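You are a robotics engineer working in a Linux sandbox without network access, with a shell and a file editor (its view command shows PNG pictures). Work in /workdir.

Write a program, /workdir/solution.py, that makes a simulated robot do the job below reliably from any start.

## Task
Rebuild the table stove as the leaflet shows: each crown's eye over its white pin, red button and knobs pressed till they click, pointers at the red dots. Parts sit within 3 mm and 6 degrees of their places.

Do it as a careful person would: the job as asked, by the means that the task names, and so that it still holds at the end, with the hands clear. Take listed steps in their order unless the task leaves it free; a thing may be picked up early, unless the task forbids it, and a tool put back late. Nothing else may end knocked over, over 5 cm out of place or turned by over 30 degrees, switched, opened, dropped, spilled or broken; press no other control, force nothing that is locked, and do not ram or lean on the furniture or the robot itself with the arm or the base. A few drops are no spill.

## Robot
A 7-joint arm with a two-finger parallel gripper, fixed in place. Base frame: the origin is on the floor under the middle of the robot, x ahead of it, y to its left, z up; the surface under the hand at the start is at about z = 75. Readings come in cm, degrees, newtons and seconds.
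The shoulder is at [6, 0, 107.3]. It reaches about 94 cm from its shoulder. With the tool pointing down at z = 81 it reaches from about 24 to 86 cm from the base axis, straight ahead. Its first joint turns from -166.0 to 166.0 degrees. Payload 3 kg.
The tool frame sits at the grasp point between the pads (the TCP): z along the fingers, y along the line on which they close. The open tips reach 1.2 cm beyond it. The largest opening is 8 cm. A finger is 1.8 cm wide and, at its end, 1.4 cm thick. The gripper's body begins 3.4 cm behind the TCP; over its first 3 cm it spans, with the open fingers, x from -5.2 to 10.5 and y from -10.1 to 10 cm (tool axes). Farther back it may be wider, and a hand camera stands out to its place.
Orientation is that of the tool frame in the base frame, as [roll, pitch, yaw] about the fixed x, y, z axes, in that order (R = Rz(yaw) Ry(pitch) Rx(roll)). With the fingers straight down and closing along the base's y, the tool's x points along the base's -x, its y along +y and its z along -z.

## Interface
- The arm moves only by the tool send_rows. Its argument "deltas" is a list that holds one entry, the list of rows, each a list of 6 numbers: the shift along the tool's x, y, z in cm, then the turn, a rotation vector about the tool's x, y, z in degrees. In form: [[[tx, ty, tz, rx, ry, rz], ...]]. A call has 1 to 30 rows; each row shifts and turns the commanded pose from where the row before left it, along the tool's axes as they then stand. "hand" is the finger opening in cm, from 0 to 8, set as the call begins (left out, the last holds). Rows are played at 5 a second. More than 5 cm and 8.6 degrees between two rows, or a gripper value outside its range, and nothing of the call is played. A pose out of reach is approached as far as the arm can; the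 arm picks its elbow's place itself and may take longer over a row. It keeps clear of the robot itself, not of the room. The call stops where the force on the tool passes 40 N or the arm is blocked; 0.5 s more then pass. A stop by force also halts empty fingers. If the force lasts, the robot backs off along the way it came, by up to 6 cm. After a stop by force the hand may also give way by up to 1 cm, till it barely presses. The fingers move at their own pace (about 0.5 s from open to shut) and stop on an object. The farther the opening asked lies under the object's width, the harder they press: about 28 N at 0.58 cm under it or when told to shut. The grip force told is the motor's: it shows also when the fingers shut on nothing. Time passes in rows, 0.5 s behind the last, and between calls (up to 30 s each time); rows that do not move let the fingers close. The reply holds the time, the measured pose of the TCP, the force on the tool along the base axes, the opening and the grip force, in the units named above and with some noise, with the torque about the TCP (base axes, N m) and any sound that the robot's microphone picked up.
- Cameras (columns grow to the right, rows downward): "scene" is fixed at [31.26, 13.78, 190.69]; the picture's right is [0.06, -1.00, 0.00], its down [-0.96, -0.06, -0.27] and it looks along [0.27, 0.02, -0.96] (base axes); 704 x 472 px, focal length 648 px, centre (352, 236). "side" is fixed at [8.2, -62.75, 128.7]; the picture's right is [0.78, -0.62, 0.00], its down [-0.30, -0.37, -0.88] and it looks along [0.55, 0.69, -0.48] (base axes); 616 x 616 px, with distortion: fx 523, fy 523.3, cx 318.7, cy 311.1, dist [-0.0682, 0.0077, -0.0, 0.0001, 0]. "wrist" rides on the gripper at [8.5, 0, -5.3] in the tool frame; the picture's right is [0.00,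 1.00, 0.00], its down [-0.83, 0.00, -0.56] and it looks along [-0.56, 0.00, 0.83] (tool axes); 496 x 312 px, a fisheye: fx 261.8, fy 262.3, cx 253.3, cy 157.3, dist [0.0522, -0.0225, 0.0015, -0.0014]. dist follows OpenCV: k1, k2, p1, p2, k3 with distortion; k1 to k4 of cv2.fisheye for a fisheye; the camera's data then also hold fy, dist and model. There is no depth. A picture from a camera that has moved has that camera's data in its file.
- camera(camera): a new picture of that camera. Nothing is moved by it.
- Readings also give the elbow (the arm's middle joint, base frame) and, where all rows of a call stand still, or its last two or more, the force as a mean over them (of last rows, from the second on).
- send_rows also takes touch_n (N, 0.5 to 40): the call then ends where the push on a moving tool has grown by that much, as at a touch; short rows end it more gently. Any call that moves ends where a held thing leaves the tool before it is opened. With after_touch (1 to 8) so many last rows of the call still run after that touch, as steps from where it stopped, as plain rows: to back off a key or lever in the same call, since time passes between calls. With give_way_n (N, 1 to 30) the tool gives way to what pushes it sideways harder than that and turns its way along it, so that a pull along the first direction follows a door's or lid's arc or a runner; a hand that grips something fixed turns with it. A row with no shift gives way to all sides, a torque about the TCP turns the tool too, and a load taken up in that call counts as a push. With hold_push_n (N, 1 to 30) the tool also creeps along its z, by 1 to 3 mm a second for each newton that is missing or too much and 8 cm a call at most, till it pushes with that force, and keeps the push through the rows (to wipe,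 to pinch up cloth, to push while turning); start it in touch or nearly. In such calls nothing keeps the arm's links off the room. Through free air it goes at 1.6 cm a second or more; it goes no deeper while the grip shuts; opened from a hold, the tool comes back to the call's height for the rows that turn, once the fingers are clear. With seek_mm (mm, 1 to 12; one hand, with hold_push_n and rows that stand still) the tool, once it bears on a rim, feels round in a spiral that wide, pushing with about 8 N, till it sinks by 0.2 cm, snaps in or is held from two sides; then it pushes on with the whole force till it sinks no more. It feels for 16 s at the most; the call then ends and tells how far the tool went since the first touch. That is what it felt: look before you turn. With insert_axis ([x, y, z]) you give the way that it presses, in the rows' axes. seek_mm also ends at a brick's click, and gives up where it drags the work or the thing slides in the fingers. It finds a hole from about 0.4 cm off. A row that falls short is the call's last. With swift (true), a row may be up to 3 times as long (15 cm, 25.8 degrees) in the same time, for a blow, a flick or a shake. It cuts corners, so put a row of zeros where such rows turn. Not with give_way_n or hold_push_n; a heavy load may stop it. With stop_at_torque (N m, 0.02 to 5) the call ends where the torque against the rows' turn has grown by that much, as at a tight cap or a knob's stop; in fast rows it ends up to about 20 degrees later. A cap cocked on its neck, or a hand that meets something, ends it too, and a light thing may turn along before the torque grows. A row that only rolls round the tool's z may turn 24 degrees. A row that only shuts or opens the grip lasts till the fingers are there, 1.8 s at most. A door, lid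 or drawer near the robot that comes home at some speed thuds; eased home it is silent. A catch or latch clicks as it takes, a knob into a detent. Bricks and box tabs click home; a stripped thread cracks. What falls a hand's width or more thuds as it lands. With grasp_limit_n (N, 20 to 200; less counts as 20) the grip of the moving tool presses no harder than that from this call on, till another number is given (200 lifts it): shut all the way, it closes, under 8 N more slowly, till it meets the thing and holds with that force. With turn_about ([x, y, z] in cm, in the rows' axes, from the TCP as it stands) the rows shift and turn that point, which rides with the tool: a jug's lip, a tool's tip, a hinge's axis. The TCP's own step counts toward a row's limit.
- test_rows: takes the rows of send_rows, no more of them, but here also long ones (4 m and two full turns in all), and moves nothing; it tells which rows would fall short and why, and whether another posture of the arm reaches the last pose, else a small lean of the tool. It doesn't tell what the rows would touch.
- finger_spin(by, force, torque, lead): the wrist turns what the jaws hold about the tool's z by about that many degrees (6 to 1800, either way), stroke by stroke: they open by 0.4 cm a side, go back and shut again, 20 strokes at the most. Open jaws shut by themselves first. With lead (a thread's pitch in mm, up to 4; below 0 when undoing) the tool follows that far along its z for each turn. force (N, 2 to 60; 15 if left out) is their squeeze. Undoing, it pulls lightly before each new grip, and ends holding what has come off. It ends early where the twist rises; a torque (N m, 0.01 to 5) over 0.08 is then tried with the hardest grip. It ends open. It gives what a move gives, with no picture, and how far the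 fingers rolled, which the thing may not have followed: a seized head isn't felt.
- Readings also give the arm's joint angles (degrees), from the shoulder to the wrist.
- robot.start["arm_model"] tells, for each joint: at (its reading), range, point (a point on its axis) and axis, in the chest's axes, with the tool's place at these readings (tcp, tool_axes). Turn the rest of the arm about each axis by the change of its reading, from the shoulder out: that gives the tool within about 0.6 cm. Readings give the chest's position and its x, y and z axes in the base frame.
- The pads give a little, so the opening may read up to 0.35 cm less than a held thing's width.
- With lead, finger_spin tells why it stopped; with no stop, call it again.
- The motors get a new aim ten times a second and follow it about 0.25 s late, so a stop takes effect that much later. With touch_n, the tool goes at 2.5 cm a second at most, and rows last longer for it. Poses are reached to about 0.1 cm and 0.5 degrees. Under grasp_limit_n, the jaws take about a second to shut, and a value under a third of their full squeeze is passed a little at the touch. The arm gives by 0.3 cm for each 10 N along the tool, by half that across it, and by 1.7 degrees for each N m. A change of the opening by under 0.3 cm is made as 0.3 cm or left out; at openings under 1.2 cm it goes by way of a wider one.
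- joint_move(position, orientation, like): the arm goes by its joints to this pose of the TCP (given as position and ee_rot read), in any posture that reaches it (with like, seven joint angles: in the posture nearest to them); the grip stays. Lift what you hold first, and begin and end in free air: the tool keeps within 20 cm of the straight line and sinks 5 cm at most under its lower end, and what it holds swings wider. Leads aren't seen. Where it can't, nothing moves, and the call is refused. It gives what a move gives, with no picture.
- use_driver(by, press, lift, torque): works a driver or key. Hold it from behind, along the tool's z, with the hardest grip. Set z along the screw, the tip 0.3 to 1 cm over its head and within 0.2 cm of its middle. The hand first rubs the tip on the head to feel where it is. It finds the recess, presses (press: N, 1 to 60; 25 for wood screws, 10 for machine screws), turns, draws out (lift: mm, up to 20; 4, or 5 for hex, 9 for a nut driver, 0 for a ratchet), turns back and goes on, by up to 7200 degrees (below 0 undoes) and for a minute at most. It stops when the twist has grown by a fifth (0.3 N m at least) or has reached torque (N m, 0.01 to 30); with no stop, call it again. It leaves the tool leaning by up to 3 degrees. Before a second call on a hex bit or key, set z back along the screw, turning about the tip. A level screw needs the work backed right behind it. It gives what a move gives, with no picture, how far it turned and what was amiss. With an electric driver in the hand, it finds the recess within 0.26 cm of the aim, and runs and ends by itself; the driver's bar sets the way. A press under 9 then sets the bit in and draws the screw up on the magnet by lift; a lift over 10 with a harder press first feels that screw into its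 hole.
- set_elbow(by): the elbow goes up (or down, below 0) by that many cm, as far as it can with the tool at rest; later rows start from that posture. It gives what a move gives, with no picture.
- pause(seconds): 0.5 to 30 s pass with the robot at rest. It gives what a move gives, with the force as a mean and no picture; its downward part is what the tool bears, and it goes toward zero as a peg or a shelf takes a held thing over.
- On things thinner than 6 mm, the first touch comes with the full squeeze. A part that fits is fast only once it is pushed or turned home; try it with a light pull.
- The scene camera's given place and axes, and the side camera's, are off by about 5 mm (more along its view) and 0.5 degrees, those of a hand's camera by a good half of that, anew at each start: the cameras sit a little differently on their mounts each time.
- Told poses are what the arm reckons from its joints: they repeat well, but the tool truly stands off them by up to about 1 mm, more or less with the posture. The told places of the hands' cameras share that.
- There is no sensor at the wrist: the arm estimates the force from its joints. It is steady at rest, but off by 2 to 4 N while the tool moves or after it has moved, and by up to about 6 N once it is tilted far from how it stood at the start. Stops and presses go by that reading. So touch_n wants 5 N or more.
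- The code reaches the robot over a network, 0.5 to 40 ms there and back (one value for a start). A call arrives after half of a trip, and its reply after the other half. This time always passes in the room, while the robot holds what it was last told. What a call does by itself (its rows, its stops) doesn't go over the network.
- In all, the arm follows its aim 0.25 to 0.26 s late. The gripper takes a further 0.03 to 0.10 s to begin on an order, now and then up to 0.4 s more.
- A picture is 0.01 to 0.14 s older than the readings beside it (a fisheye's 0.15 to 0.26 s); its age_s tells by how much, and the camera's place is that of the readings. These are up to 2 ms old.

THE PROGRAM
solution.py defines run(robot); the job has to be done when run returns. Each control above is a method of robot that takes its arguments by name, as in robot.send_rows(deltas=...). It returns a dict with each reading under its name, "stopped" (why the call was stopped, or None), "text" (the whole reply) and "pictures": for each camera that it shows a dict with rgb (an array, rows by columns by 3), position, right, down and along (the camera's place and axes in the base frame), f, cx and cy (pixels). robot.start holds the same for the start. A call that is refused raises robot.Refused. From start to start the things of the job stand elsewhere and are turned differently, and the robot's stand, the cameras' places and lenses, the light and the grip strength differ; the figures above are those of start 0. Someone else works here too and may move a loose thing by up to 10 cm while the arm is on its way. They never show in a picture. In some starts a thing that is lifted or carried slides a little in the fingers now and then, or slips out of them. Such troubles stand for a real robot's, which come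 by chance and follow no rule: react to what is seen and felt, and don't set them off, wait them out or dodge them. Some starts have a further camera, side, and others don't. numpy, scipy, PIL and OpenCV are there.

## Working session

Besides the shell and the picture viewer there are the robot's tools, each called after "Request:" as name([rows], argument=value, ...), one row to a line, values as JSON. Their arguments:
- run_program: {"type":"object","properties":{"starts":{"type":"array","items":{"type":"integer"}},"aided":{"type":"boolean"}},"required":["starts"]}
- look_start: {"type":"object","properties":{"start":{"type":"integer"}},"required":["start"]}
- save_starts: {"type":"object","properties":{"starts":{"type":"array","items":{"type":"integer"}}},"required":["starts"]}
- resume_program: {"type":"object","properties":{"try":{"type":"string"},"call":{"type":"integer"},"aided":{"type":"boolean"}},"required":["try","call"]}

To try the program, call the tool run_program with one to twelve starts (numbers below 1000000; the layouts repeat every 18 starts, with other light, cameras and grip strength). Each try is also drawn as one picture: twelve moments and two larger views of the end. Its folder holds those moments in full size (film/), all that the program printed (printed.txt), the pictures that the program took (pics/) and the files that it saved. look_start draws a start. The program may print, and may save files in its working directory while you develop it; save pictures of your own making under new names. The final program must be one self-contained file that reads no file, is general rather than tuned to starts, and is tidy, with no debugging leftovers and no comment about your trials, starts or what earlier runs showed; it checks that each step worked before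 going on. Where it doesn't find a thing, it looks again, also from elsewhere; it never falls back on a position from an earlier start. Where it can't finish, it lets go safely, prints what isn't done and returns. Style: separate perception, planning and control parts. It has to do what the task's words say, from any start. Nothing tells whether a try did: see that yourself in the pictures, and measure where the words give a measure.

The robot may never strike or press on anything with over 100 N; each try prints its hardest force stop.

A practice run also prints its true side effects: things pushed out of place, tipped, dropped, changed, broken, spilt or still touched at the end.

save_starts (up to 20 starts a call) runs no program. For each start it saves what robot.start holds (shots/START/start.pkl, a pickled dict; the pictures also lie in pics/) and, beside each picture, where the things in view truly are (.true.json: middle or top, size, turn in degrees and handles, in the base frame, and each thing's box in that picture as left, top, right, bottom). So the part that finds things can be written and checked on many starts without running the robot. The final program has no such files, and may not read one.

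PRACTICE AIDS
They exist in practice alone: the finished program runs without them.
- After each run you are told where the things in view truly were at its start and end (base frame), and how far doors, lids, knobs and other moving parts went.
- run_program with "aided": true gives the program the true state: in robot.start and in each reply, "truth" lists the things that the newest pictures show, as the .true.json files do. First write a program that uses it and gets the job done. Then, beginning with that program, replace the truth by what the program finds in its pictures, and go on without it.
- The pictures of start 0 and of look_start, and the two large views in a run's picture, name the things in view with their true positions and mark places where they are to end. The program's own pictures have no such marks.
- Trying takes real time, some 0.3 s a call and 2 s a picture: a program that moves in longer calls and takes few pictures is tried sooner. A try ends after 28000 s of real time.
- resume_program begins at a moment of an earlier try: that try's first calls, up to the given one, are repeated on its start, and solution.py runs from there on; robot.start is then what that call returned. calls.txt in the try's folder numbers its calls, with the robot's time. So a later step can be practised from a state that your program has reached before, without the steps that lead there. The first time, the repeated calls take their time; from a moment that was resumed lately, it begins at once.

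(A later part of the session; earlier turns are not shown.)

View /workdir/v/m0.png

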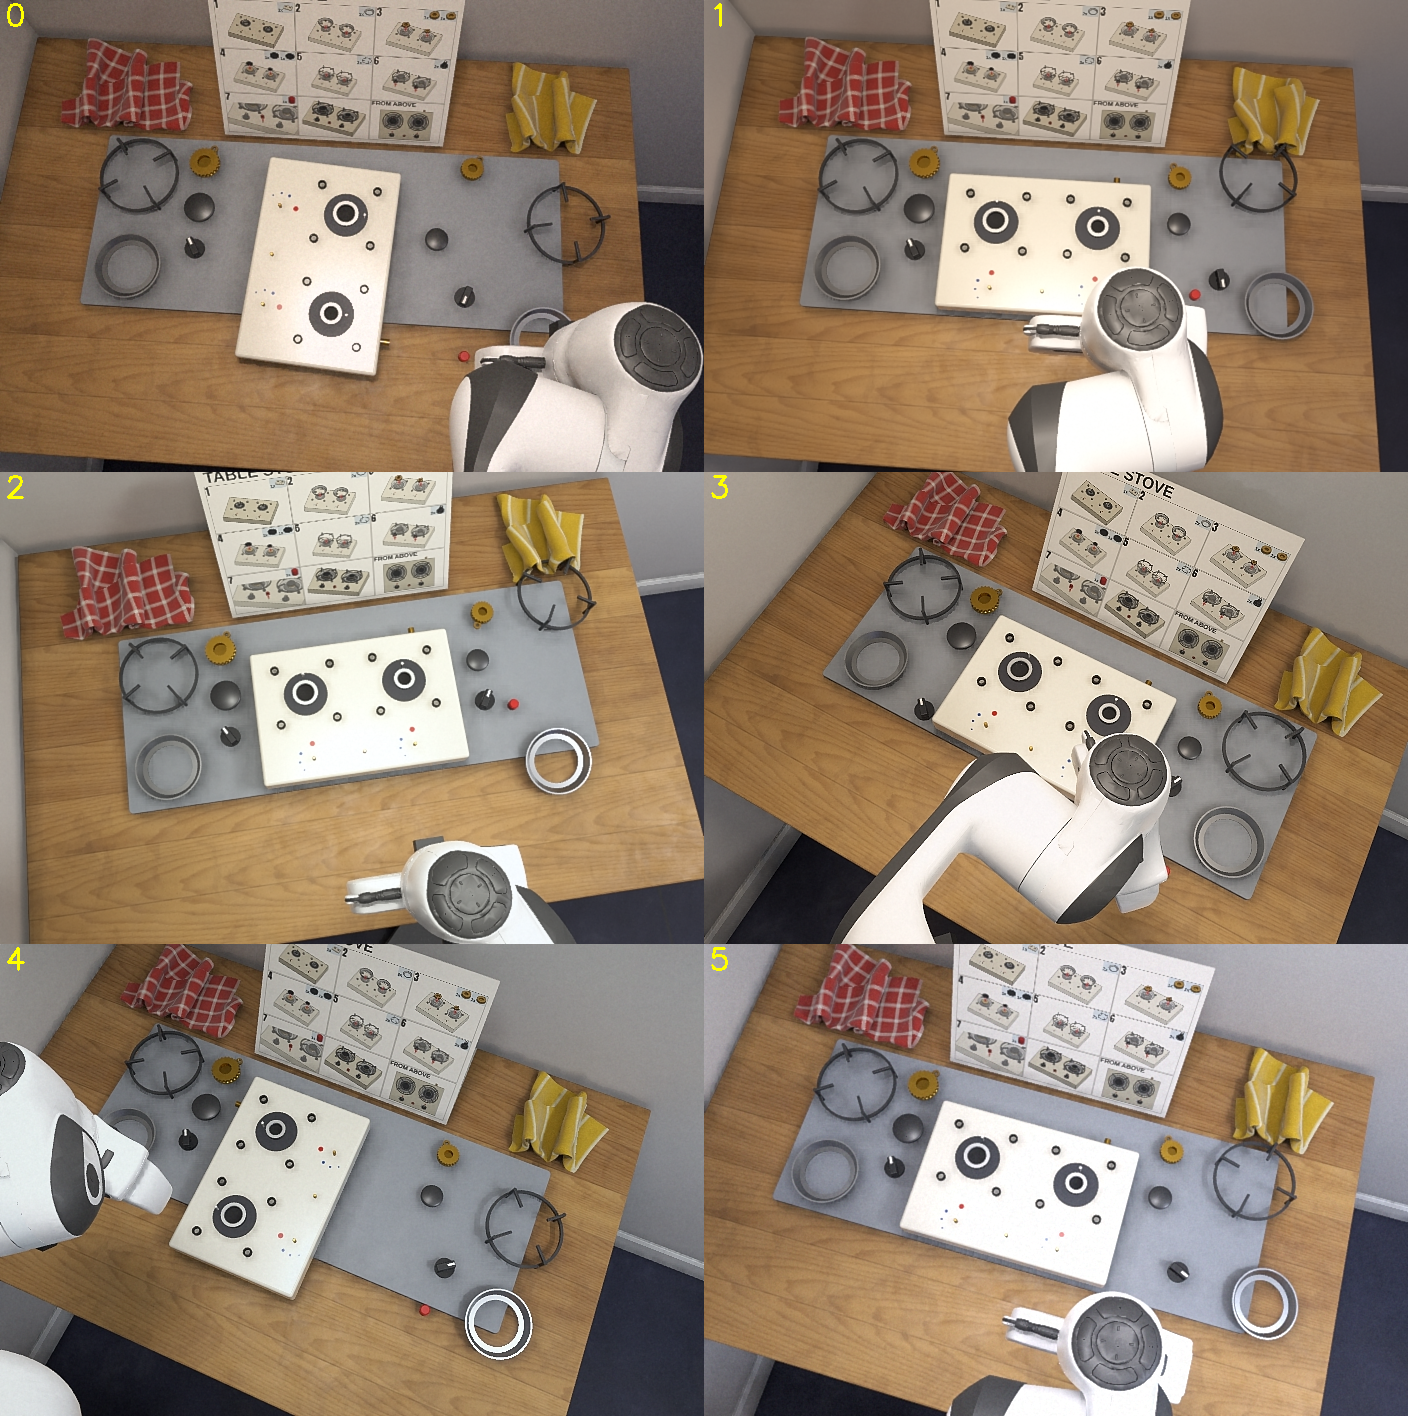

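View /workdir/v/m1.png

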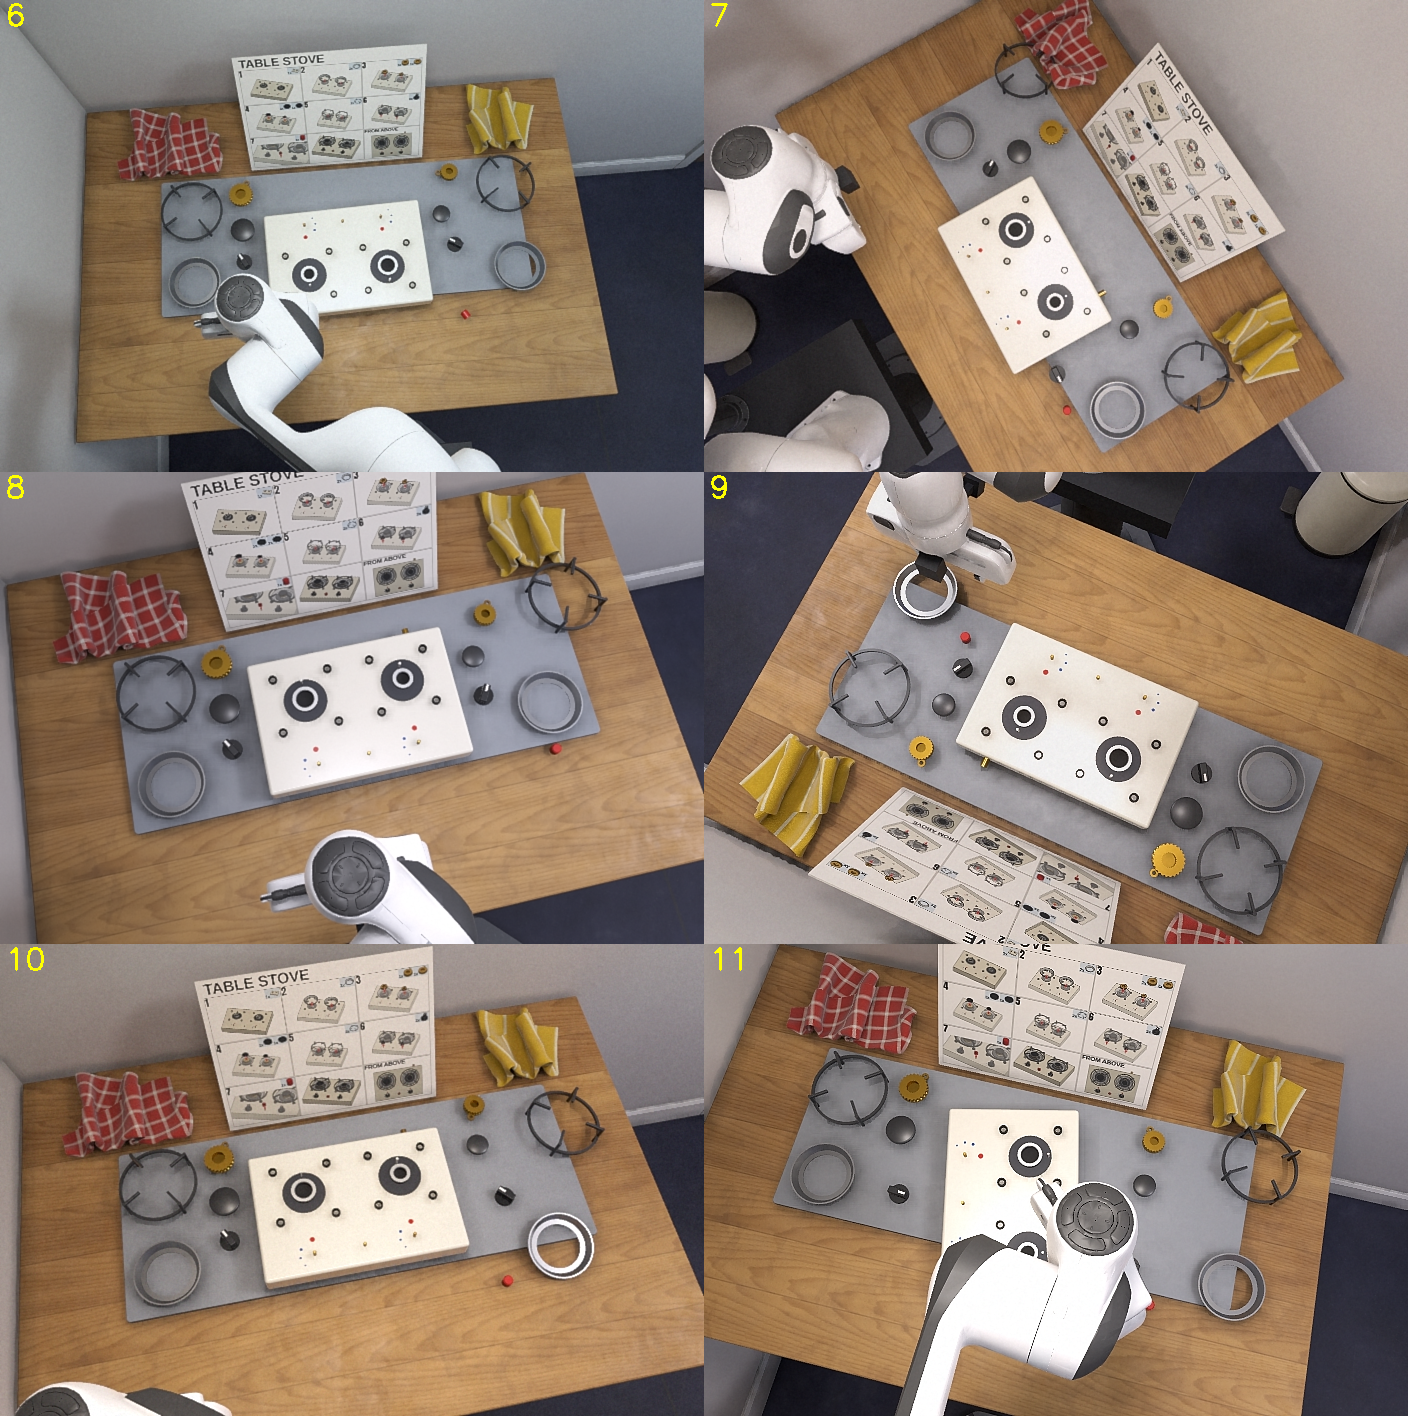

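View /workdir/v/m2.png

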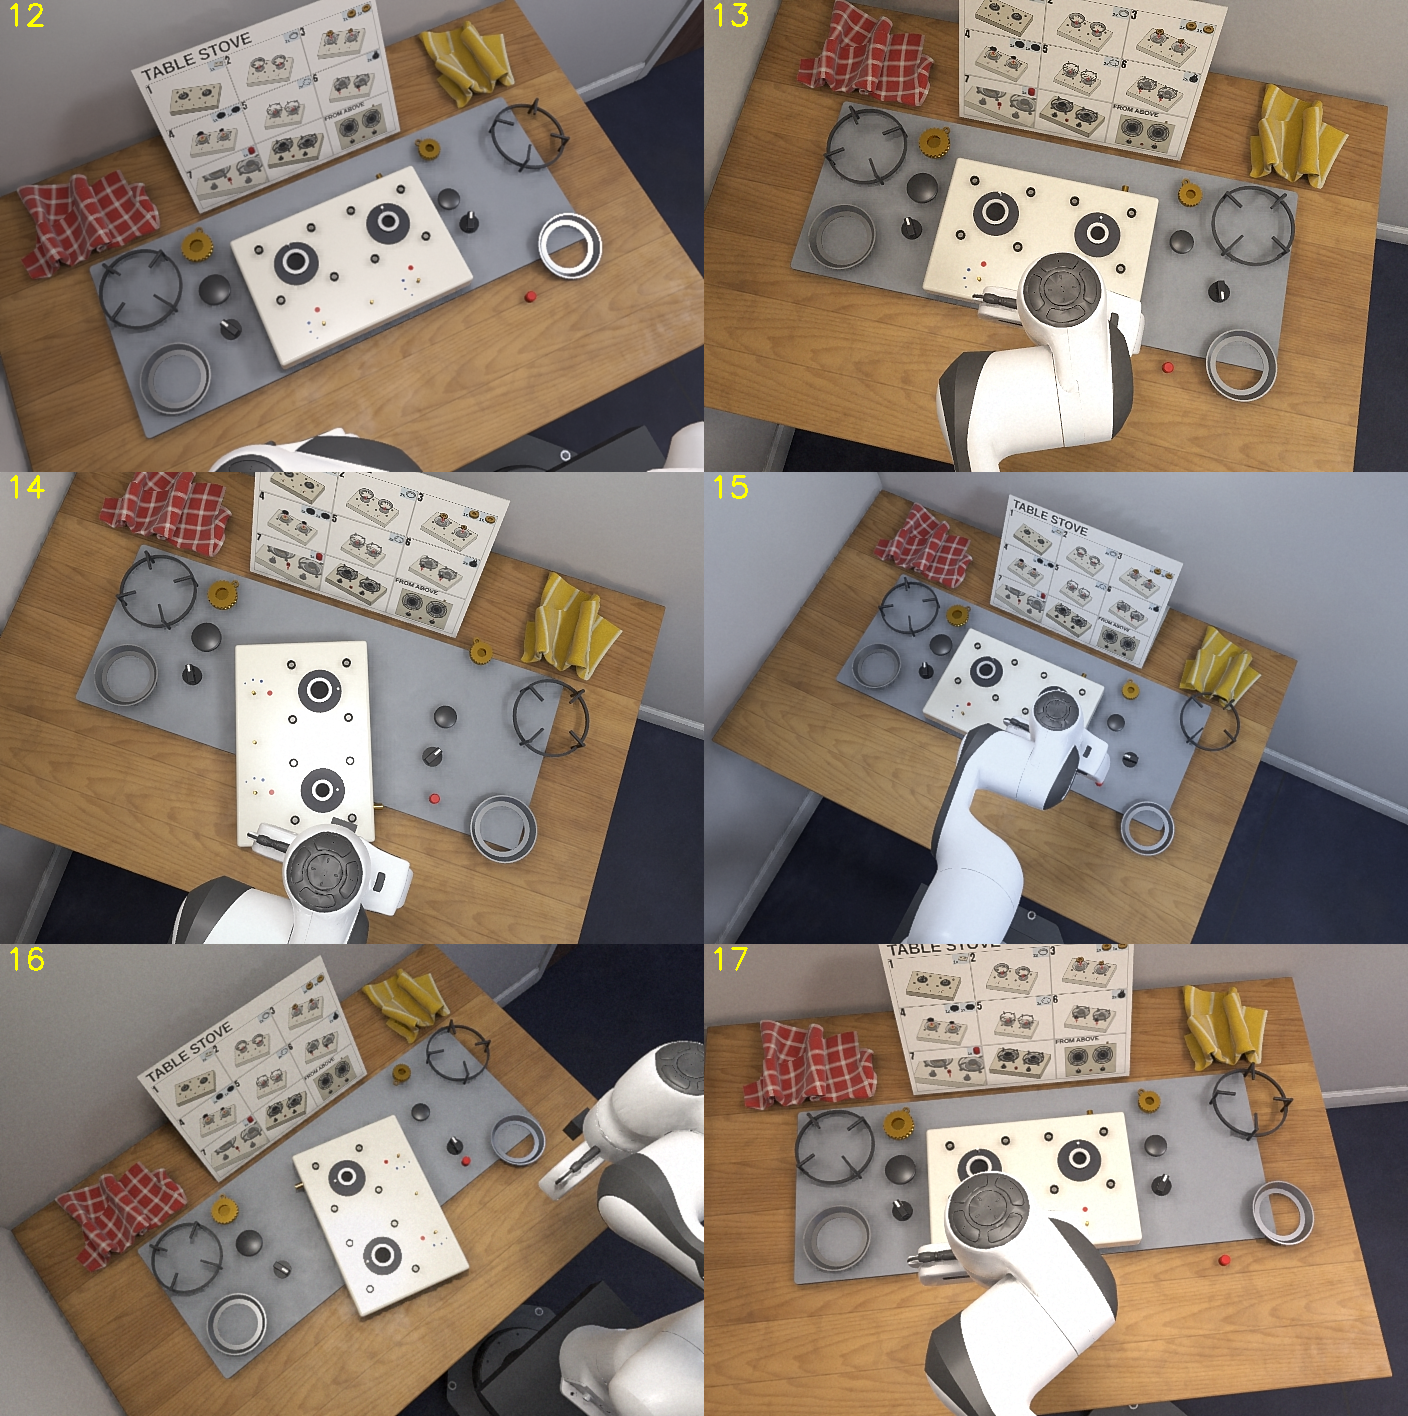

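```bash
cd /workdir; python3 -c "
import json,glob,math
for i in range(18):
    T={}
    for f in sorted(glob.glob(f'shots/{i}/pics/*.true.json')):
        for t in json.load(open(f))['things']:
            T[(t['name'],tuple(t['centre']))]=t
    print('--',i,len(T))
    for t in T.values():
        n=t['name'].split()
        c=t['centre']
        print('  ',(n[0][:2]+n[-1][:5]),*c,'r%.0f'%math.hypot(c[0]-6,c[1]),'y%d'%t['yaw'],'t%d'%t['tilt'] if t['tilt'] else '',end=';')
    print()
"

```

```text
-- 0 12
   crstove 58.4 20.5 79.4 r56 y176 t2;   string 56.5 56.0 76.9 r75 y-90 ;   lacrown 77.4 44.4 77.2 r84 y-115 ;   lalid 68.2 44.6 76.9 r77 y-90 ;   rosuppo 73.5 56.2 78.5 r88 y-100 ;   string 47.6 -18.1 76.7 r45 y-56 t10;   smcrown 79.1 -5.6 77.2 r73 y-124 ;   smlid 64.7 0.9 76.9 r59 y-163 ;   rosuppo 68.8 -22.4 78.0 r67 y57 t7;   blknob 60.5 44.6 77.4 r70 y-60 ;   blknob 54.5 -4.4 77.4 r49 y69 ;   rebutto 44.2 -4.5 75.9 r38 y-118 ;
-- 1 13
   crstove 62.7 21.0 80.0 r60 y-90 ;   string 56.5 56.0 76.9 r75 y-90 ;   lacrown 77.4 44.4 77.2 r84 y-115 ;   lalid 68.2 44.6 76.9 r77 y-90 ;   rosuppo 73.5 56.2 78.5 r88 y-100 ;   string 54.5 -20.1 76.9 r53 y172 ;   smcrown 77.4 -2.4 77.2 r71 y-65 ;   smlid 68.2 -2.6 76.9 r62 y-90 ;   rosuppo 78.3 -17.0 78.0 r74 y7 t5;   blknob 60.5 44.6 77.4 r70 y-60 ;   blknob 58.4 -10.0 77.4 r53 y100 ;   rebutto 55.4 -5.6 77.1 r50 y-168 ;   grboard 65.7 21.0 75.6 r63 y-90 ;
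-- 2 12
   crstove 67.7 16.0 80.0 r64 y-90 ;   string 61.5 51.0 76.9 r75 y-90 ;   lacrown 82.4 39.4 77.2 r86 y-115 ;   lalid 73.2 39.6 76.9 r78 y-90 ;   rosuppo 78.5 51.2 78.5 r89 y-100 ;   string 52.6 -18.4 76.7 r50 y143 t11;   smcrown 81.7 -9.8 77.2 r76 y61 ;   smlid 73.2 -7.6 76.9 r68 y-90 ;   rosuppo 83.8 -24.5 78.0 r82 y14 t7;   blknob 65.5 39.6 77.4 r71 y-60 ;   blknob 65.5 -7.6 77.4 r60 y-120 ;   rebutto 63.9 -12.5 77.1 r59 y161 ;
-- 3 13
   crstove 43.6 52.1 80.0 r64 y-45 ;   string 14.5 72.5 76.9 r73 y-45 ;   lacrown 37.5 79.0 77.2 r85 y-70 ;   lalid 30.8 72.7 76.9 r77 y-45 ;   rosuppo 26.4 84.6 78.5 r87 y-55 ;   string 64.6 22.0 76.9 r63 y-48 ;   smcrown 70.5 46.0 77.2 r79 y-20 ;   smlid 64.2 39.3 76.9 r70 y-45 ;   rosuppo 76.2 34.9 78.5 r78 y-35 ;   blknob 20.8 60.0 77.4 r62 y-1 ;   blknob 58.8 33.9 77.4 r63 y-75 ;   rebutto 52.8 20.6 75.9 r51 y-23 ;   grboard 45.8 54.2 75.6 r67 y-45 ;
-- 4 12
   crstove 63.5 20.9 79.4 r61 y0 t2;   string 61.5 51.0 76.9 r75 y-90 ;   lacrown 82.4 39.4 77.2 r86 y-115 ;   lalid 73.2 39.6 76.9 r78 y-90 ;   rosuppo 78.5 51.2 78.5 r89 y-100 ;   string 55.9 -26.2 76.6 r56 y-34 t10;   smcrown 82.4 -7.4 77.2 r77 y-65 ;   smlid 73.2 -7.6 76.9 r68 y-90 ;   rosuppo 73.7 -25.3 78.0 r72 y176 t7;   blknob 65.5 39.6 77.4 r71 y-60 ;   blknob 61.5 -14.4 77.4 r57 y-144 ;   rebutto 53.2 -13.8 75.9 r49 y92 ;
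-- 5 12
   crstove 62.7 21.0 80.0 r60 y-90 ;   string 56.5 56.0 76.9 r75 y-90 ;   lacrown 77.4 44.4 77.2 r84 y-115 ;   lalid 68.2 44.6 76.9 r77 y-90 ;   rosuppo 73.5 56.2 78.5 r88 y-100 ;   string 55.1 -23.9 76.6 r55 y118 t10;   smcrown 77.4 -2.4 77.2 r71 y-65 ;   smlid 68.2 -2.6 76.9 r62 y-90 ;   rosuppo 75.5 -17.8 78.5 r72 y-60 ;   blknob 60.5 44.6 77.4 r70 y-60 ;   blknob 56.3 -8.7 77.4 r51 y156 ;   rebutto 45.3 -8.3 75.9 r40 y-177 ;
-- 6 13
   crstove 57.5 10.8 80.0 r53 y92 ;   string 56.5 46.0 76.9 r68 y-90 ;   lacrown 77.4 34.4 77.2 r79 y-115 ;   lalid 68.2 34.6 76.9 r71 y-90 ;   rosuppo 73.5 46.2 78.5 r82 y-100 ;   string 54.1 -29.1 76.9 r56 y-57 ;   smcrown 78.5 -15.1 77.2 r74 y-2 ;   smlid 68.2 -12.6 76.9 r63 y-90 ;   rosuppo 74.5 -28.9 78.0 r74 y169 t7;   blknob 60.5 34.6 77.4 r65 y-60 ;   blknob 60.6 -14.9 77.4 r57 y-31 ;   rebutto 44.0 -15.2 75.9 r41 y120 t90;   grboard 65.7 11.0 75.6 r61 y-90 ;
-- 7 12
   crstove 55.6 9.8 79.5 r51 y-93 t4;   string 56.5 46.0 76.9 r68 y-90 ;   lacrown 77.4 34.4 77.2 r79 y-115 ;   lalid 68.2 34.6 76.9 r71 y-90 ;   rosuppo 79.6 50.6 78.0 r89 y-122 t7;   string 56.9 -25.7 76.9 r57 y89 ;   smcrown 77.4 -12.4 77.2 r72 y-65 ;   smlid 68.2 -12.6 76.9 r63 y-90 ;   rosuppo 75.3 -28.6 78.0 r75 y-81 t7;   blknob 60.5 34.6 77.4 r65 y-60 ;   blknob 49.7 -12.6 77.4 r45 y176 ;   rebutto 47.5 -20.3 75.9 r46 y180 ;
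-- 8 13
   crstove 67.7 16.0 80.0 r64 y-90 ;   string 61.5 51.0 76.9 r75 y-90 ;   lacrown 82.4 39.4 77.2 r86 y-115 ;   lalid 73.2 39.6 76.9 r78 y-90 ;   rosuppo 78.5 51.2 78.5 r89 y-100 ;   string 61.5 -19.0 76.9 r59 y-90 ;   smcrown 81.2 -12.1 77.2 r76 y-117 ;   smlid 73.2 -7.6 76.9 r68 y-90 ;   rosuppo 81.2 -28.0 78.0 r80 y-71 t7;   blknob 65.5 39.6 77.4 r71 y-60 ;   blknob 65.5 -7.6 77.4 r60 y-120 ;   rebutto 53.0 -17.9 75.9 r50 y-24 ;   grboard 70.7 16.0 75.6 r67 y-90 ;
-- 9 13
   crstove 62.7 21.0 80.0 r60 y-90 ;   string 56.5 56.0 76.9 r75 y-90 ;   lacrown 77.4 44.4 77.2 r84 y-115 ;   lalid 68.2 44.6 76.9 r77 y-90 ;   rosuppo 73.5 56.2 78.5 r88 y-100 ;   string 49.7 -15.5 76.9 r46 y30 ;   smcrown 77.4 -2.3 77.2 r71 y-65 ;   smlid 68.2 -2.6 76.9 r62 y-90 ;   rosuppo 70.9 -15.9 78.5 r67 y102 ;   blknob 60.5 44.6 77.4 r70 y-60 ;   blknob 60.5 -2.6 77.4 r55 y-120 ;   rebutto 55.1 -4.6 77.1 r49 y43 ;   grboard 65.7 21.0 75.6 r63 y-90 ;
-- 10 12
   crstove 67.7 16.0 80.0 r64 y-90 ;   string 61.5 51.0 76.9 r75 y-90 ;   lacrown 82.4 39.4 77.2 r86 y-115 ;   lalid 73.2 39.6 76.9 r78 y-90 ;   rosuppo 78.5 51.2 78.5 r89 y-100 ;   string 53.2 -19.0 76.8 r51 y95 t12;   smcrown 83.6 -11.1 77.2 r78 y63 ;   smlid 75.7 -9.8 76.9 r70 y15 ;   rosuppo 77.0 -27.5 78.0 r76 y101 t7;   blknob 65.5 39.6 77.4 r71 y-60 ;   blknob 64.4 -12.0 77.4 r60 y-47 ;   rebutto 48.8 -8.1 75.9 r44 y102 ;
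-- 11 13
   crstove 41.7 47.8 79.5 r60 y-122 t2;   string 14.5 72.5 76.9 r73 y-45 ;   lacrown 37.5 79.0 77.2 r85 y-70 ;   lalid 30.8 72.7 76.9 r77 y-45 ;   rosuppo 26.4 84.6 78.5 r87 y-55 ;   string 67.0 15.8 76.9 r63 y166 ;   smcrown 70.5 46.0 77.2 r79 y-20 ;   smlid 64.2 39.3 76.9 r70 y-45 ;   rosuppo 84.6 31.1 78.0 r85 y31 t5;   blknob 24.7 61.9 77.4 r65 y-140 ;   blknob 53.6 28.3 77.4 r55 y36 ;   rebutto 53.0 20.7 75.9 r51 y82 ;   grboard 45.8 54.2 75.6 r67 y-45 ;
-- 12 12
   crstove 62.7 21.0 80.0 r60 y-90 ;   string 56.5 56.0 76.9 r75 y-90 ;   lacrown 77.4 44.4 77.2 r84 y-115 ;   lalid 68.2 44.6 76.9 r77 y-90 ;   rosuppo 73.5 56.2 78.5 r88 y-100 ;   string 48.9 -16.9 76.9 r46 y178 t13;   smcrown 77.4 -2.4 77.2 r71 y-65 ;   smlid 66.3 -1.3 76.9 r60 y-87 ;   rosuppo 71.5 -21.3 78.0 r69 y96 t7;   blknob 60.5 44.6 77.4 r70 y-60 ;   blknob 60.5 -2.6 77.4 r55 y-120 ;   rebutto 43.7 -6.1 75.9 r38 y2 ;
-- 13 13
   crstove 62.7 21.0 80.0 r60 y-90 ;   string 56.5 56.0 76.9 r75 y-90 ;   lacrown 77.4 44.4 77.2 r84 y-115 ;   lalid 68.2 44.6 76.9 r77 y-90 ;   rosuppo 73.5 56.2 78.5 r88 y-100 ;   string 49.3 -15.8 76.9 r46 y135 ;   smcrown 77.4 -2.4 77.2 r71 y-65 ;   smlid 68.2 -2.6 76.9 r62 y-90 ;   rosuppo 73.5 -14.2 78.5 r69 y-80 ;   blknob 60.5 44.6 77.4 r70 y-60 ;   blknob 60.9 -10.5 77.4 r56 y104 ;   rebutto 46.4 -4.1 75.9 r41 y68 ;   grboard 65.7 21.0 75.6 r63 y-90 ;
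-- 14 13
   crstove 55.4 9.5 79.4 r50 y-159 t2;   string 56.5 46.0 76.9 r68 y-90 ;   lacrown 77.4 34.4 77.2 r79 y-115 ;   lalid 68.2 34.6 76.9 r71 y-90 ;   rosuppo 73.5 46.2 78.5 r82 y-100 ;   string 52.2 -28.4 76.9 r54 y-135 ;   smcrown 82.3 -15.0 77.2 r78 y-57 ;   smlid 68.2 -12.6 76.9 r63 y-90 ;   rosuppo 74.2 -31.0 78.0 r75 y106 t7;   blknob 60.5 34.6 77.4 r65 y-60 ;   blknob 60.5 -12.6 77.4 r56 y-120 ;   rebutto 53.3 -15.2 77.1 r50 y10 ;   grboard 65.7 11.0 75.6 r61 y-90 ;
-- 15 13
   crstove 62.7 21.0 80.0 r60 y-90 ;   string 56.5 56.0 76.9 r75 y-90 ;   lacrown 77.4 44.4 77.2 r84 y-115 ;   lalid 68.2 44.6 76.9 r77 y-90 ;   rosuppo 73.5 56.2 78.5 r88 y-100 ;   string 48.5 -18.9 76.6 r47 y-17 t10;   smcrown 77.4 -2.4 77.2 r71 y-65 ;   smlid 68.2 -2.6 76.9 r62 y-90 ;   rosuppo 77.8 -22.6 78.0 r75 y-68 t7;   blknob 60.5 44.6 77.4 r70 y-60 ;   blknob 61.5 -9.2 77.4 r56 y6 ;   rebutto 53.5 -4.9 77.1 r48 y-132 ;   grboard 65.7 21.0 75.6 r63 y-90 ;
-- 16 12
   crstove 56.3 15.7 79.4 r53 y-15 t2;   string 56.5 51.0 76.9 r72 y-90 ;   lacrown 77.4 39.4 77.2 r82 y-115 ;   lalid 68.2 39.6 76.9 r74 y-90 ;   rosuppo 73.5 51.2 78.5 r85 y-100 ;   string 49.8 -19.7 76.9 r48 y60 ;   smcrown 78.0 -10.0 77.2 r73 y22 ;   smlid 68.2 -7.6 76.9 r63 y-90 ;   rosuppo 73.8 -23.6 78.5 r72 y18 ;   blknob 59.6 37.5 77.4 r65 y110 ;   blknob 57.3 -8.2 77.4 r52 y-100 ;   rebutto 53.2 -7.6 77.1 r48 y-90 ;
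-- 17 13
   crstove 62.7 21.0 80.0 r60 y-90 ;   string 56.5 56.0 76.9 r75 y-90 ;   lacrown 77.4 44.4 77.2 r84 y-115 ;   lalid 68.2 44.6 76.9 r77 y-90 ;   rosuppo 73.5 56.2 78.5 r88 y-100 ;   string 53.2 -23.4 76.7 r53 y41 t11;   smcrown 77.4 -2.4 77.2 r71 y-65 ;   smlid 68.2 -2.6 76.9 r62 y-90 ;   rosuppo 75.0 -21.6 78.0 r72 y35 t7;   blknob 60.5 44.6 77.4 r70 y-60 ;   blknob 60.5 -2.6 77.4 r55 y-120 ;   rebutto 45.9 -11.8 75.9 r42 y-49 ;   grboard 65.7 21.0 75.6 r63 y-90 ;
```

```bash
cd /workdir; python3 -c "
import pickle,cv2,numpy as np,json
ims=[]
for i in [2,3,8,9,13,14,16,11]:
    s=pickle.load(open(f'shots/{i}/start.pkl','rb'))
    im=s['pictures']['side']['rgb'][:,:,::-1].copy()
    ims.append(cv2.resize(im,(616,616)))
cv2.imwrite('v/side.png',np.vstack([np.hstack(ims[:2]),np.hstack(ims[2:4])]))
s=pickle.load(open(f'shots/10/start.pkl','rb'))
im=s['pictures']['scene']['rgb'][:,:,::-1]
cv2.imwrite('v/leaf.png',cv2.resize(im[0:190,185:450],None,fx=5,fy=5,interpolation=cv2.INTER_CUBIC))
"

```

```text
(no output)
```

View /workdir/v/leaf.png

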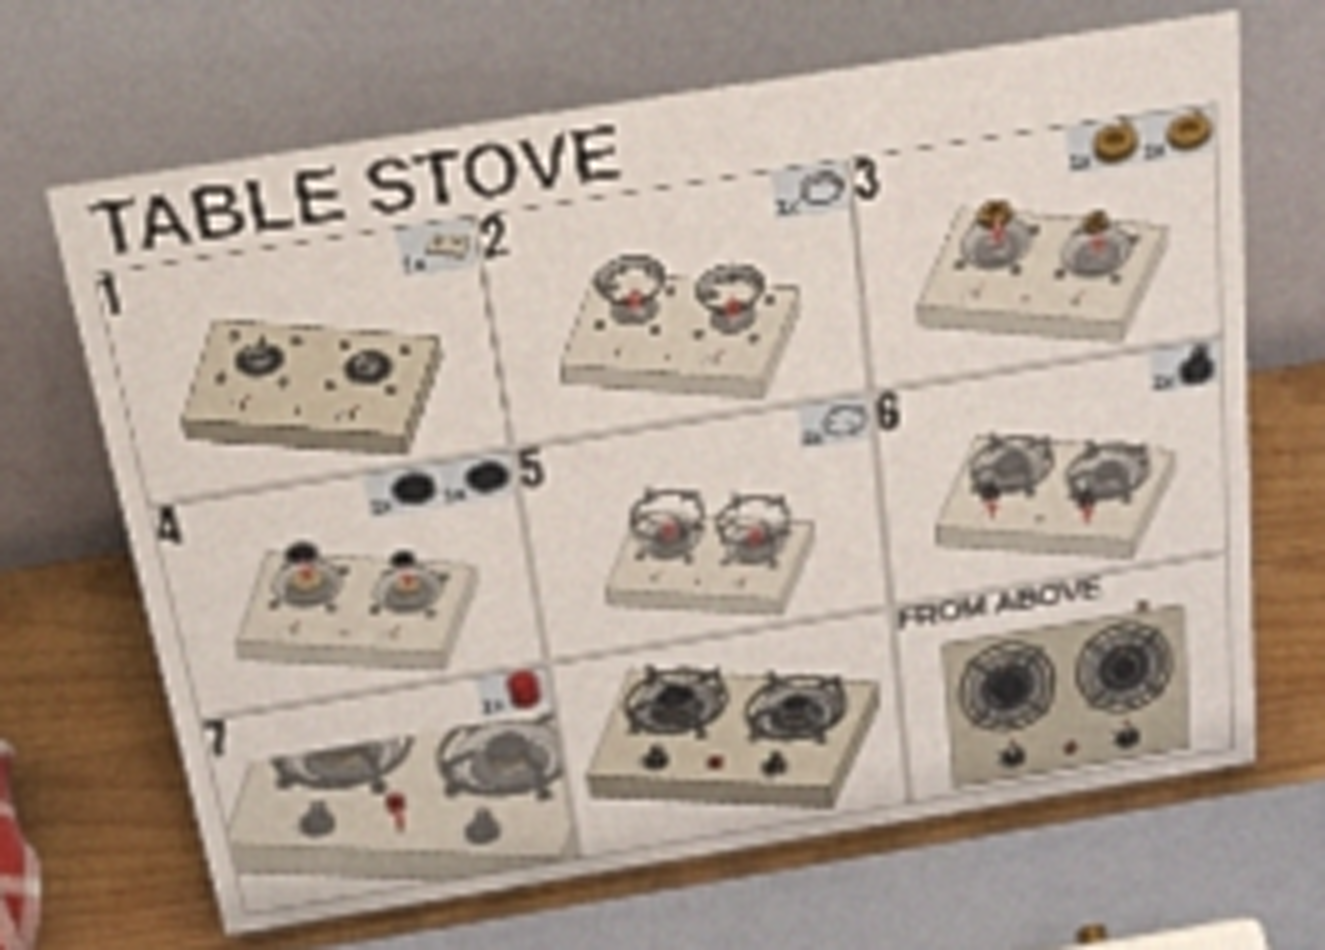

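Request:
look_start(start=2)

```text
clock: 0.0
position: [36.47, 11.84, 110.21]
ee_rot: [180.0, 0.0, -179.9]
force: [0.0, 0.0, 0.0]
ft_torque: [0.0, 0.0, 0.0]
grip_width: 8.0
finger_force: 0.1
joint angles: [34.4, -42.8, -11.3, 151.8, -8.1, 70.6, 28.7]
elbow: [-5.91, -10.1, 135.99]
chest position: [0.01, -0.02, 107.29]
chest axes: [[1.0, 0.0004, 0.0], [-0.0004, 1.0, 0.0], [0.0, 0.0, 1.0]]
pictures: runs/002_start2/pics/000_scene.png, runs/002_start2/pics/000_wrist.png, runs/002_start2/pics/000_side.png
```

View /workdir/runs/002_start2/pics/000_scene.png

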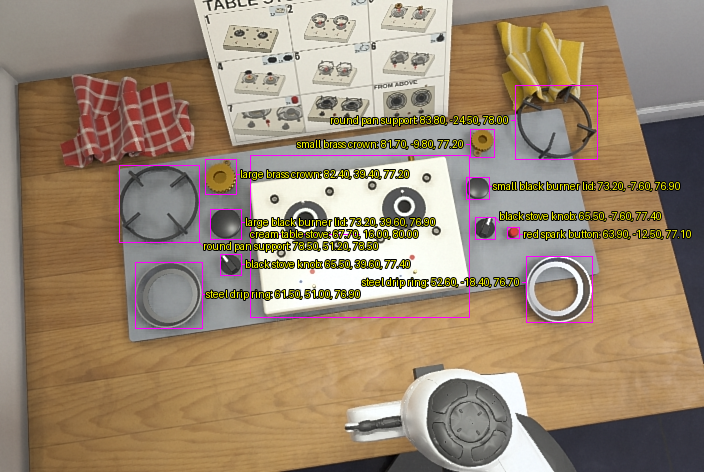

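View /workdir/v/side.png

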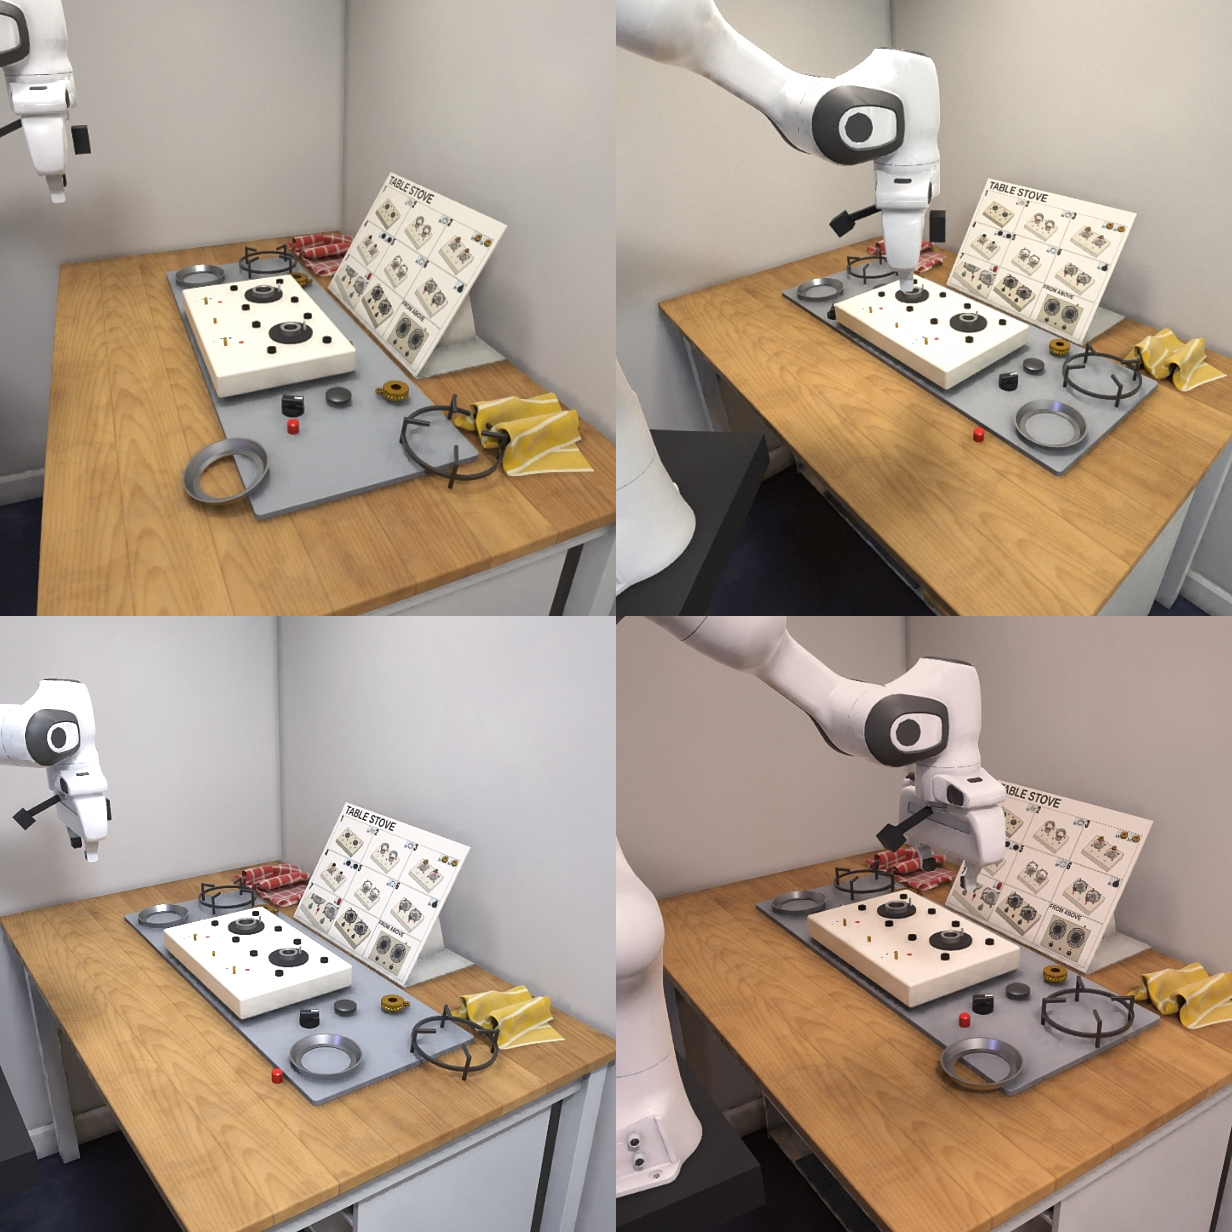

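```bash
cd /workdir; mkdir -p dev; cat > dev/xbase.py <<'EOF'
import time, pickle, json
import numpy as np, cv2
from scipy.spatial.transform import Rotation as Rot
def Rof(r): return Rot.from_euler('xyz', r['ee_rot'], degrees=True).as_matrix()
DOWN=np.diag([-1.,1,-1])
def rz(a): return Rot.from_euler('z',a,degrees=True).as_matrix()
def ry(a): return Rot.from_euler('y',a,degrees=True).as_matrix()
def rx(a): return Rot.from_euler('x',a,degrees=True).as_matrix()
class X:
    def __init__(s,robot):
        s.r=robot; s.last=robot.start; s.p=np.array(s.last['position'],float); s.R=Rof(s.last); s.shots=[]
    def rows(s,p,R,step=4.5,turn=8):
        d=np.array(p)-s.p; w=Rot.from_matrix(s.R.T@R).as_rotvec(degrees=True)
        n=int(max(1,np.ceil(np.linalg.norm(d)/step),np.ceil(np.linalg.norm(w)/turn)))
        out=[];Rc=s.R
        for i in range(n):
            out.append([*map(float,Rc.T@d/n),*map(float,w/n)]); Rc=Rc@Rot.from_rotvec(w/n,degrees=True).as_matrix()
        return out
    def go(s,p,R=None,step=4.5,turn=8,show=True,**k):
        R=s.R if R is None else R
        rows=s.rows(p,R,step,turn)
        for i in range(0,len(rows),30):
            s.last=s.r.send_rows(deltas=[rows[i:i+30]],**k)
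            if s.last['stopped']: break
        if s.last['stopped']:
            s.p=np.array(s.last['position'],float); s.R=Rof(s.last)
        else: s.p=np.array(p,float); s.R=R
        if show: print('go',np.round(p,2),'err',np.round(np.array(s.last['position'])-p,2),np.round(Rot.from_matrix(Rof(s.last)@R.T).as_rotvec(degrees=True),2),s.last['stopped'],s.last['force'],s.last['grip_width'],s.last['joint angles'],list(s.last['pictures']))
        return s.last
    def shot(s,name,cam='wrist'):
        r=s.r.camera(camera=cam); p=dict(r['pictures'][cam]); p['name']=name;p['tcp']=r.get('position',s.last['position']);p['ee_rot']=r.get('ee_rot',s.last['ee_rot']); p['truth']=r.get('truth'); s.shots.append(p); return r
    def save(s): pickle.dump(s.shots,open('shots.pkl','wb'))
EOF
cat > dev/e1.py <<'EOF'
def run(robot):
    x=X(robot)
    print(robot.start.keys()); print(robot.start.get('truth'))
    r=x.go([50,21,105],DOWN); print(r['text']); print(r.keys())
    r=x.shot('a'); print(r['text'],r.keys())
    print(robot.test_rows(deltas=[x.rows([90,21,100],DOWN,100,100)]))
    x.go([70,21,98],ry(-35)@DOWN); x.shot('leaf')
    x.go([70,21,106],ry(-35)@DOWN); x.shot('leaf2')
    x.go([62,21,96],DOWN); x.shot('stove')
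    x.go([58,21,98],ry(34)@DOWN); x.shot('stove_top')
    x.go([66,30,87],DOWN); x.shot('bigburner')
    x.go([66,12,87],DOWN); x.shot('smallburner')
    x.go([55,12,86],DOWN); x.shot('spindleR')
    x.go([55,21,86],DOWN); x.shot('spindleM')
    x.go([55,30,86],DOWN); x.shot('spindleL')
    x.go([55,30,90],DOWN)
    x.go([60.5,44.6,90],DOWN)
    x.go([60.5,44.6,83],DOWN); x.shot('knob')
    x.go([68.2,44.6,84],DOWN); x.shot('lid')
    x.go([56.5,56,86],DOWN); x.shot('ring')
    x.go([56.5,46,92],DOWN)
    x.go([60,0,92],DOWN)
    x.go([76,-2.4,84],DOWN); x.shot('smallcrown')
    x.go([72,-17,88],DOWN); x.shot('support')
    x.go([58.4,-10,83],DOWN); x.shot('knob2')
    x.go([53,-5.6,82],DOWN); x.shot('button')
    x.go([53,-5.6,95],DOWN)
    x.save()
EOF
cat dev/xbase.py dev/e1.py > solution.py
```

```text
(no output)
```

Request:
run_program(starts=[1], aided=true)

```text
start 1: the program ran to its end; ended at 32 s after 40 calls; force stops 0; side effects: none; picture: runs/003_start1/film.png
truly, at the start (base frame, cm): cream table stove middle [62.7, 21.0, 80.0], turned -90.0 degrees; steel drip ring middle [56.5, 56.0, 76.9], turned -90.0 degrees; large brass crown middle [77.4, 44.4, 77.2], turned -115.0 degrees; large black burner lid middle [68.2, 44.6, 76.9], turned -90.0 degrees; round pan support middle [73.5, 56.2, 78.5], turned -100.0 degrees; steel drip ring middle [54.5, -20.1, 76.9], turned 172.0 degrees; small brass crown middle [77.4, -2.4, 77.2], turned -65.0 degrees; small black burner lid middle [68.2, -2.6, 76.9], turned -90.0 degrees; round pan support middle [78.3, -17.0, 78.0], turned 7.0 degrees; black stove knob middle [60.5, 44.6, 77.4], turned -60.0 degrees; black stove knob middle [58.4, -10.0, 77.4], turned 100.0 degrees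; red spark button middle [55.4, -5.6, 77.1], turned -168.0 degrees; grey stove board middle [65.7, 21.0, 75.6], turned -90.0 degrees
truly, at the end (base frame, cm): cream table stove middle [62.7, 21.0, 80.0], turned -90.0 degrees; steel drip ring middle [56.5, 56.0, 76.9], turned -90.0 degrees; large brass crown middle [77.4, 44.4, 77.2], turned -115.0 degrees; large black burner lid middle [68.2, 44.6, 76.9], turned -90.0 degrees; round pan support middle [73.5, 56.2, 78.5], turned -100.0 degrees; steel drip ring middle [54.5, -20.1, 76.9], turned 172.0 degrees; small brass crown middle [77.4, -2.4, 77.2], turned -65.0 degrees; small black burner lid middle [68.2, -2.6, 76.9], turned -90.0 degrees; round pan support middle [78.3, -17.0, 78.0], turned 7.0 degrees; black stove knob middle [60.5, 44.6, 77.4], turned -60.0 degrees; black stove knob middle [58.4, -10.0, 77.4], turned 100.0 degrees; red spark button middle [55.4, -5.6, 77.1], turned -168.0 degrees; grey stove board middle [65.7, 21.0, 75.6], turned -90.0 degrees; yellow napkin middle [90.8, -20.0, 76.5], its own corners [[95.8, -30.0, 75.1], [101.5, -14.7, 75.1], [90.4, -12.0, 75.5], [97.6, -27.3, 75.1]], 29% lying open
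, 1.3, 117.6, -30.9, 20.4, 43.9] []
go [62 21 96] err [-0.08 -0.03 -0.04] [-0.1  0.2  0.1] None [1.1, -0.6, 0.3] 8.01 [11.4, 15.9, 9.6, 115.0, -3.6, 49.6, 22.8] []
go [58 21 98] err [ 0.03 -0.01  0.02] [-0.17  0.1   0.11] None [-0.9, -0.9, 0.5] 8.01 [8.9, 28.2, 11.3, 91.5, 5.8, 93.0, 19.0] []
go [66 30 87] err [-0.01  0.01  0.01] [ 0.3  0.3 -0. ] None [0.5, 0.2, 0.0] 8.01 [19.2, 35.4, 8.2, 98.7, -6.0, 46.4, 30.2] []
go [66 12 87] err [-0.04  0.06  0.  ] [0.4 0.  0.1] None [0.9, 0.6, 0.6] 8.01 [5.6, 26.5, 5.9, 113.8, -3.5, 39.7, 13.5] []
go [55 12 86] err [-0.12  0.01 -0.04] [ 0.2 -0.1 -0.1] None [1.0, -0.9, 0.3] 8.01 [6.6, 13.7, 6.9, 137.0, -2.9, 29.2, 15.9] []
go [55 21 86] err [-0.07  0.03  0.02] [ 0.   0.1 -0.1] None [0.9, 0.3, 0.0] 8.01 [14.0, 17.5, 8.9, 130.9, -5.0, 32.0, 26.9] []
go [55 30 86] err [0.   0.07 0.03] [ 0.   0.1 -0.1] None [0.6, -0.7, 0.0] 8.01 [21.2, 23.0, 10.3, 122.0, -6.8, 35.7, 36.3] []
go [55 30 90] err [-0.05 -0.04 -0.01] [0.2 0.  0. ] None [1.9, -0.1, -0.1] 8.01 [20.4, 18.2, 11.2, 122.1, -5.2, 40.1, 35.0] []
go [60.5 44.6 90. ] err [0.04 0.06 0.03] [ 0.1  0.1 -0. ] None [0.2, -1.4, 0.4] 8.01 [30.1, 38.6, 11.2, 88.6, -8.5, 53.6, 44.1] []
go [60.5 44.6 83. ] err [0.01 0.05 0.11] [0.2 0.  0. ] None [0.1, -0.1, 1.1] 8.01 [30.9, 45.0, 10.1, 88.7, -9.5, 47.0, 44.6] []
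go [68.2 44.6 84. ] err [ 0.   -0.04  0.04] [ 0.2  0.3 -0. ] None [0.2, -0.6, 0.4] 8.01 [29.6, 56.5, 9.3, 65.8, -8.8, 58.5, 39.4] []
go [56.5 56.  86. ] err [-0.01  0.    0.11] [ 0.2  0.1 -0.1] None [1.3, 0.2, 0.4] 8.01 [40.8, 51.8, 10.4, 71.4, -9.5, 57.5, 52.4] []
go [56.5 46.  92. ] err [-0.11  0.02  0.05] [0.3 0.  0. ] None [0.5, 0.3, -0.3] 8.01 [32.9, 32.9, 11.1, 95.1, -7.2, 52.6, 46.6] []
go [60  0 92] err [-0.02  0.14 -0.04] [ 0.2  0.1 -0. ] None [1.0, -0.8, 0.5] 8.01 [0.9, 11.1, -0.8, 128.8, 0.5, 40.2, -0.3] []
go [76.  -2.4 84. ] err [ 0.    0.05 -0.05] [ 0.2  0.1 -0. ] None [0.6, 0.0, -0.1] 8.01 [-1.1, 43.0, -1.0, 90.0, 1.2, 47.1, -2.6] []
go [ 72 -17  88] err [-0.03  0.06  0.02] [0.4 0.  0. ] None [0.3, 0.1, -0.7] 8.01 [-12.2, 35.8, -2.6, 95.8, 2.5, 48.5, -16.0] []
go [ 58.4 -10.   83. ] err [-0.05  0.11  0.02] [ 0.2 -0.  -0. ] None [0.2, 0.2, -0.1] 8.01 [-8.5, 21.3, -2.1, 130.7, 2.0, 28.0, -12.2] []
go [53.  -5.6 82. ] err [-0.07  0.03  0.03] [ 0.1 -0.1  0. ] None [0.3, 0.1, 0.8] 8.01 [-5.1, 16.0, -1.5, 142.4, 1.5, 21.5, -7.8] []
go [53.  -5.6 95. ] err [-0.09  0.1   0.03] [ 0.2 -0.  -0. ] None [0.5, 0.6, -0.2] 8.01 [-4.9, -2.4, -1.9, 141.2, 0.2, 41.2, -6.8] []
```

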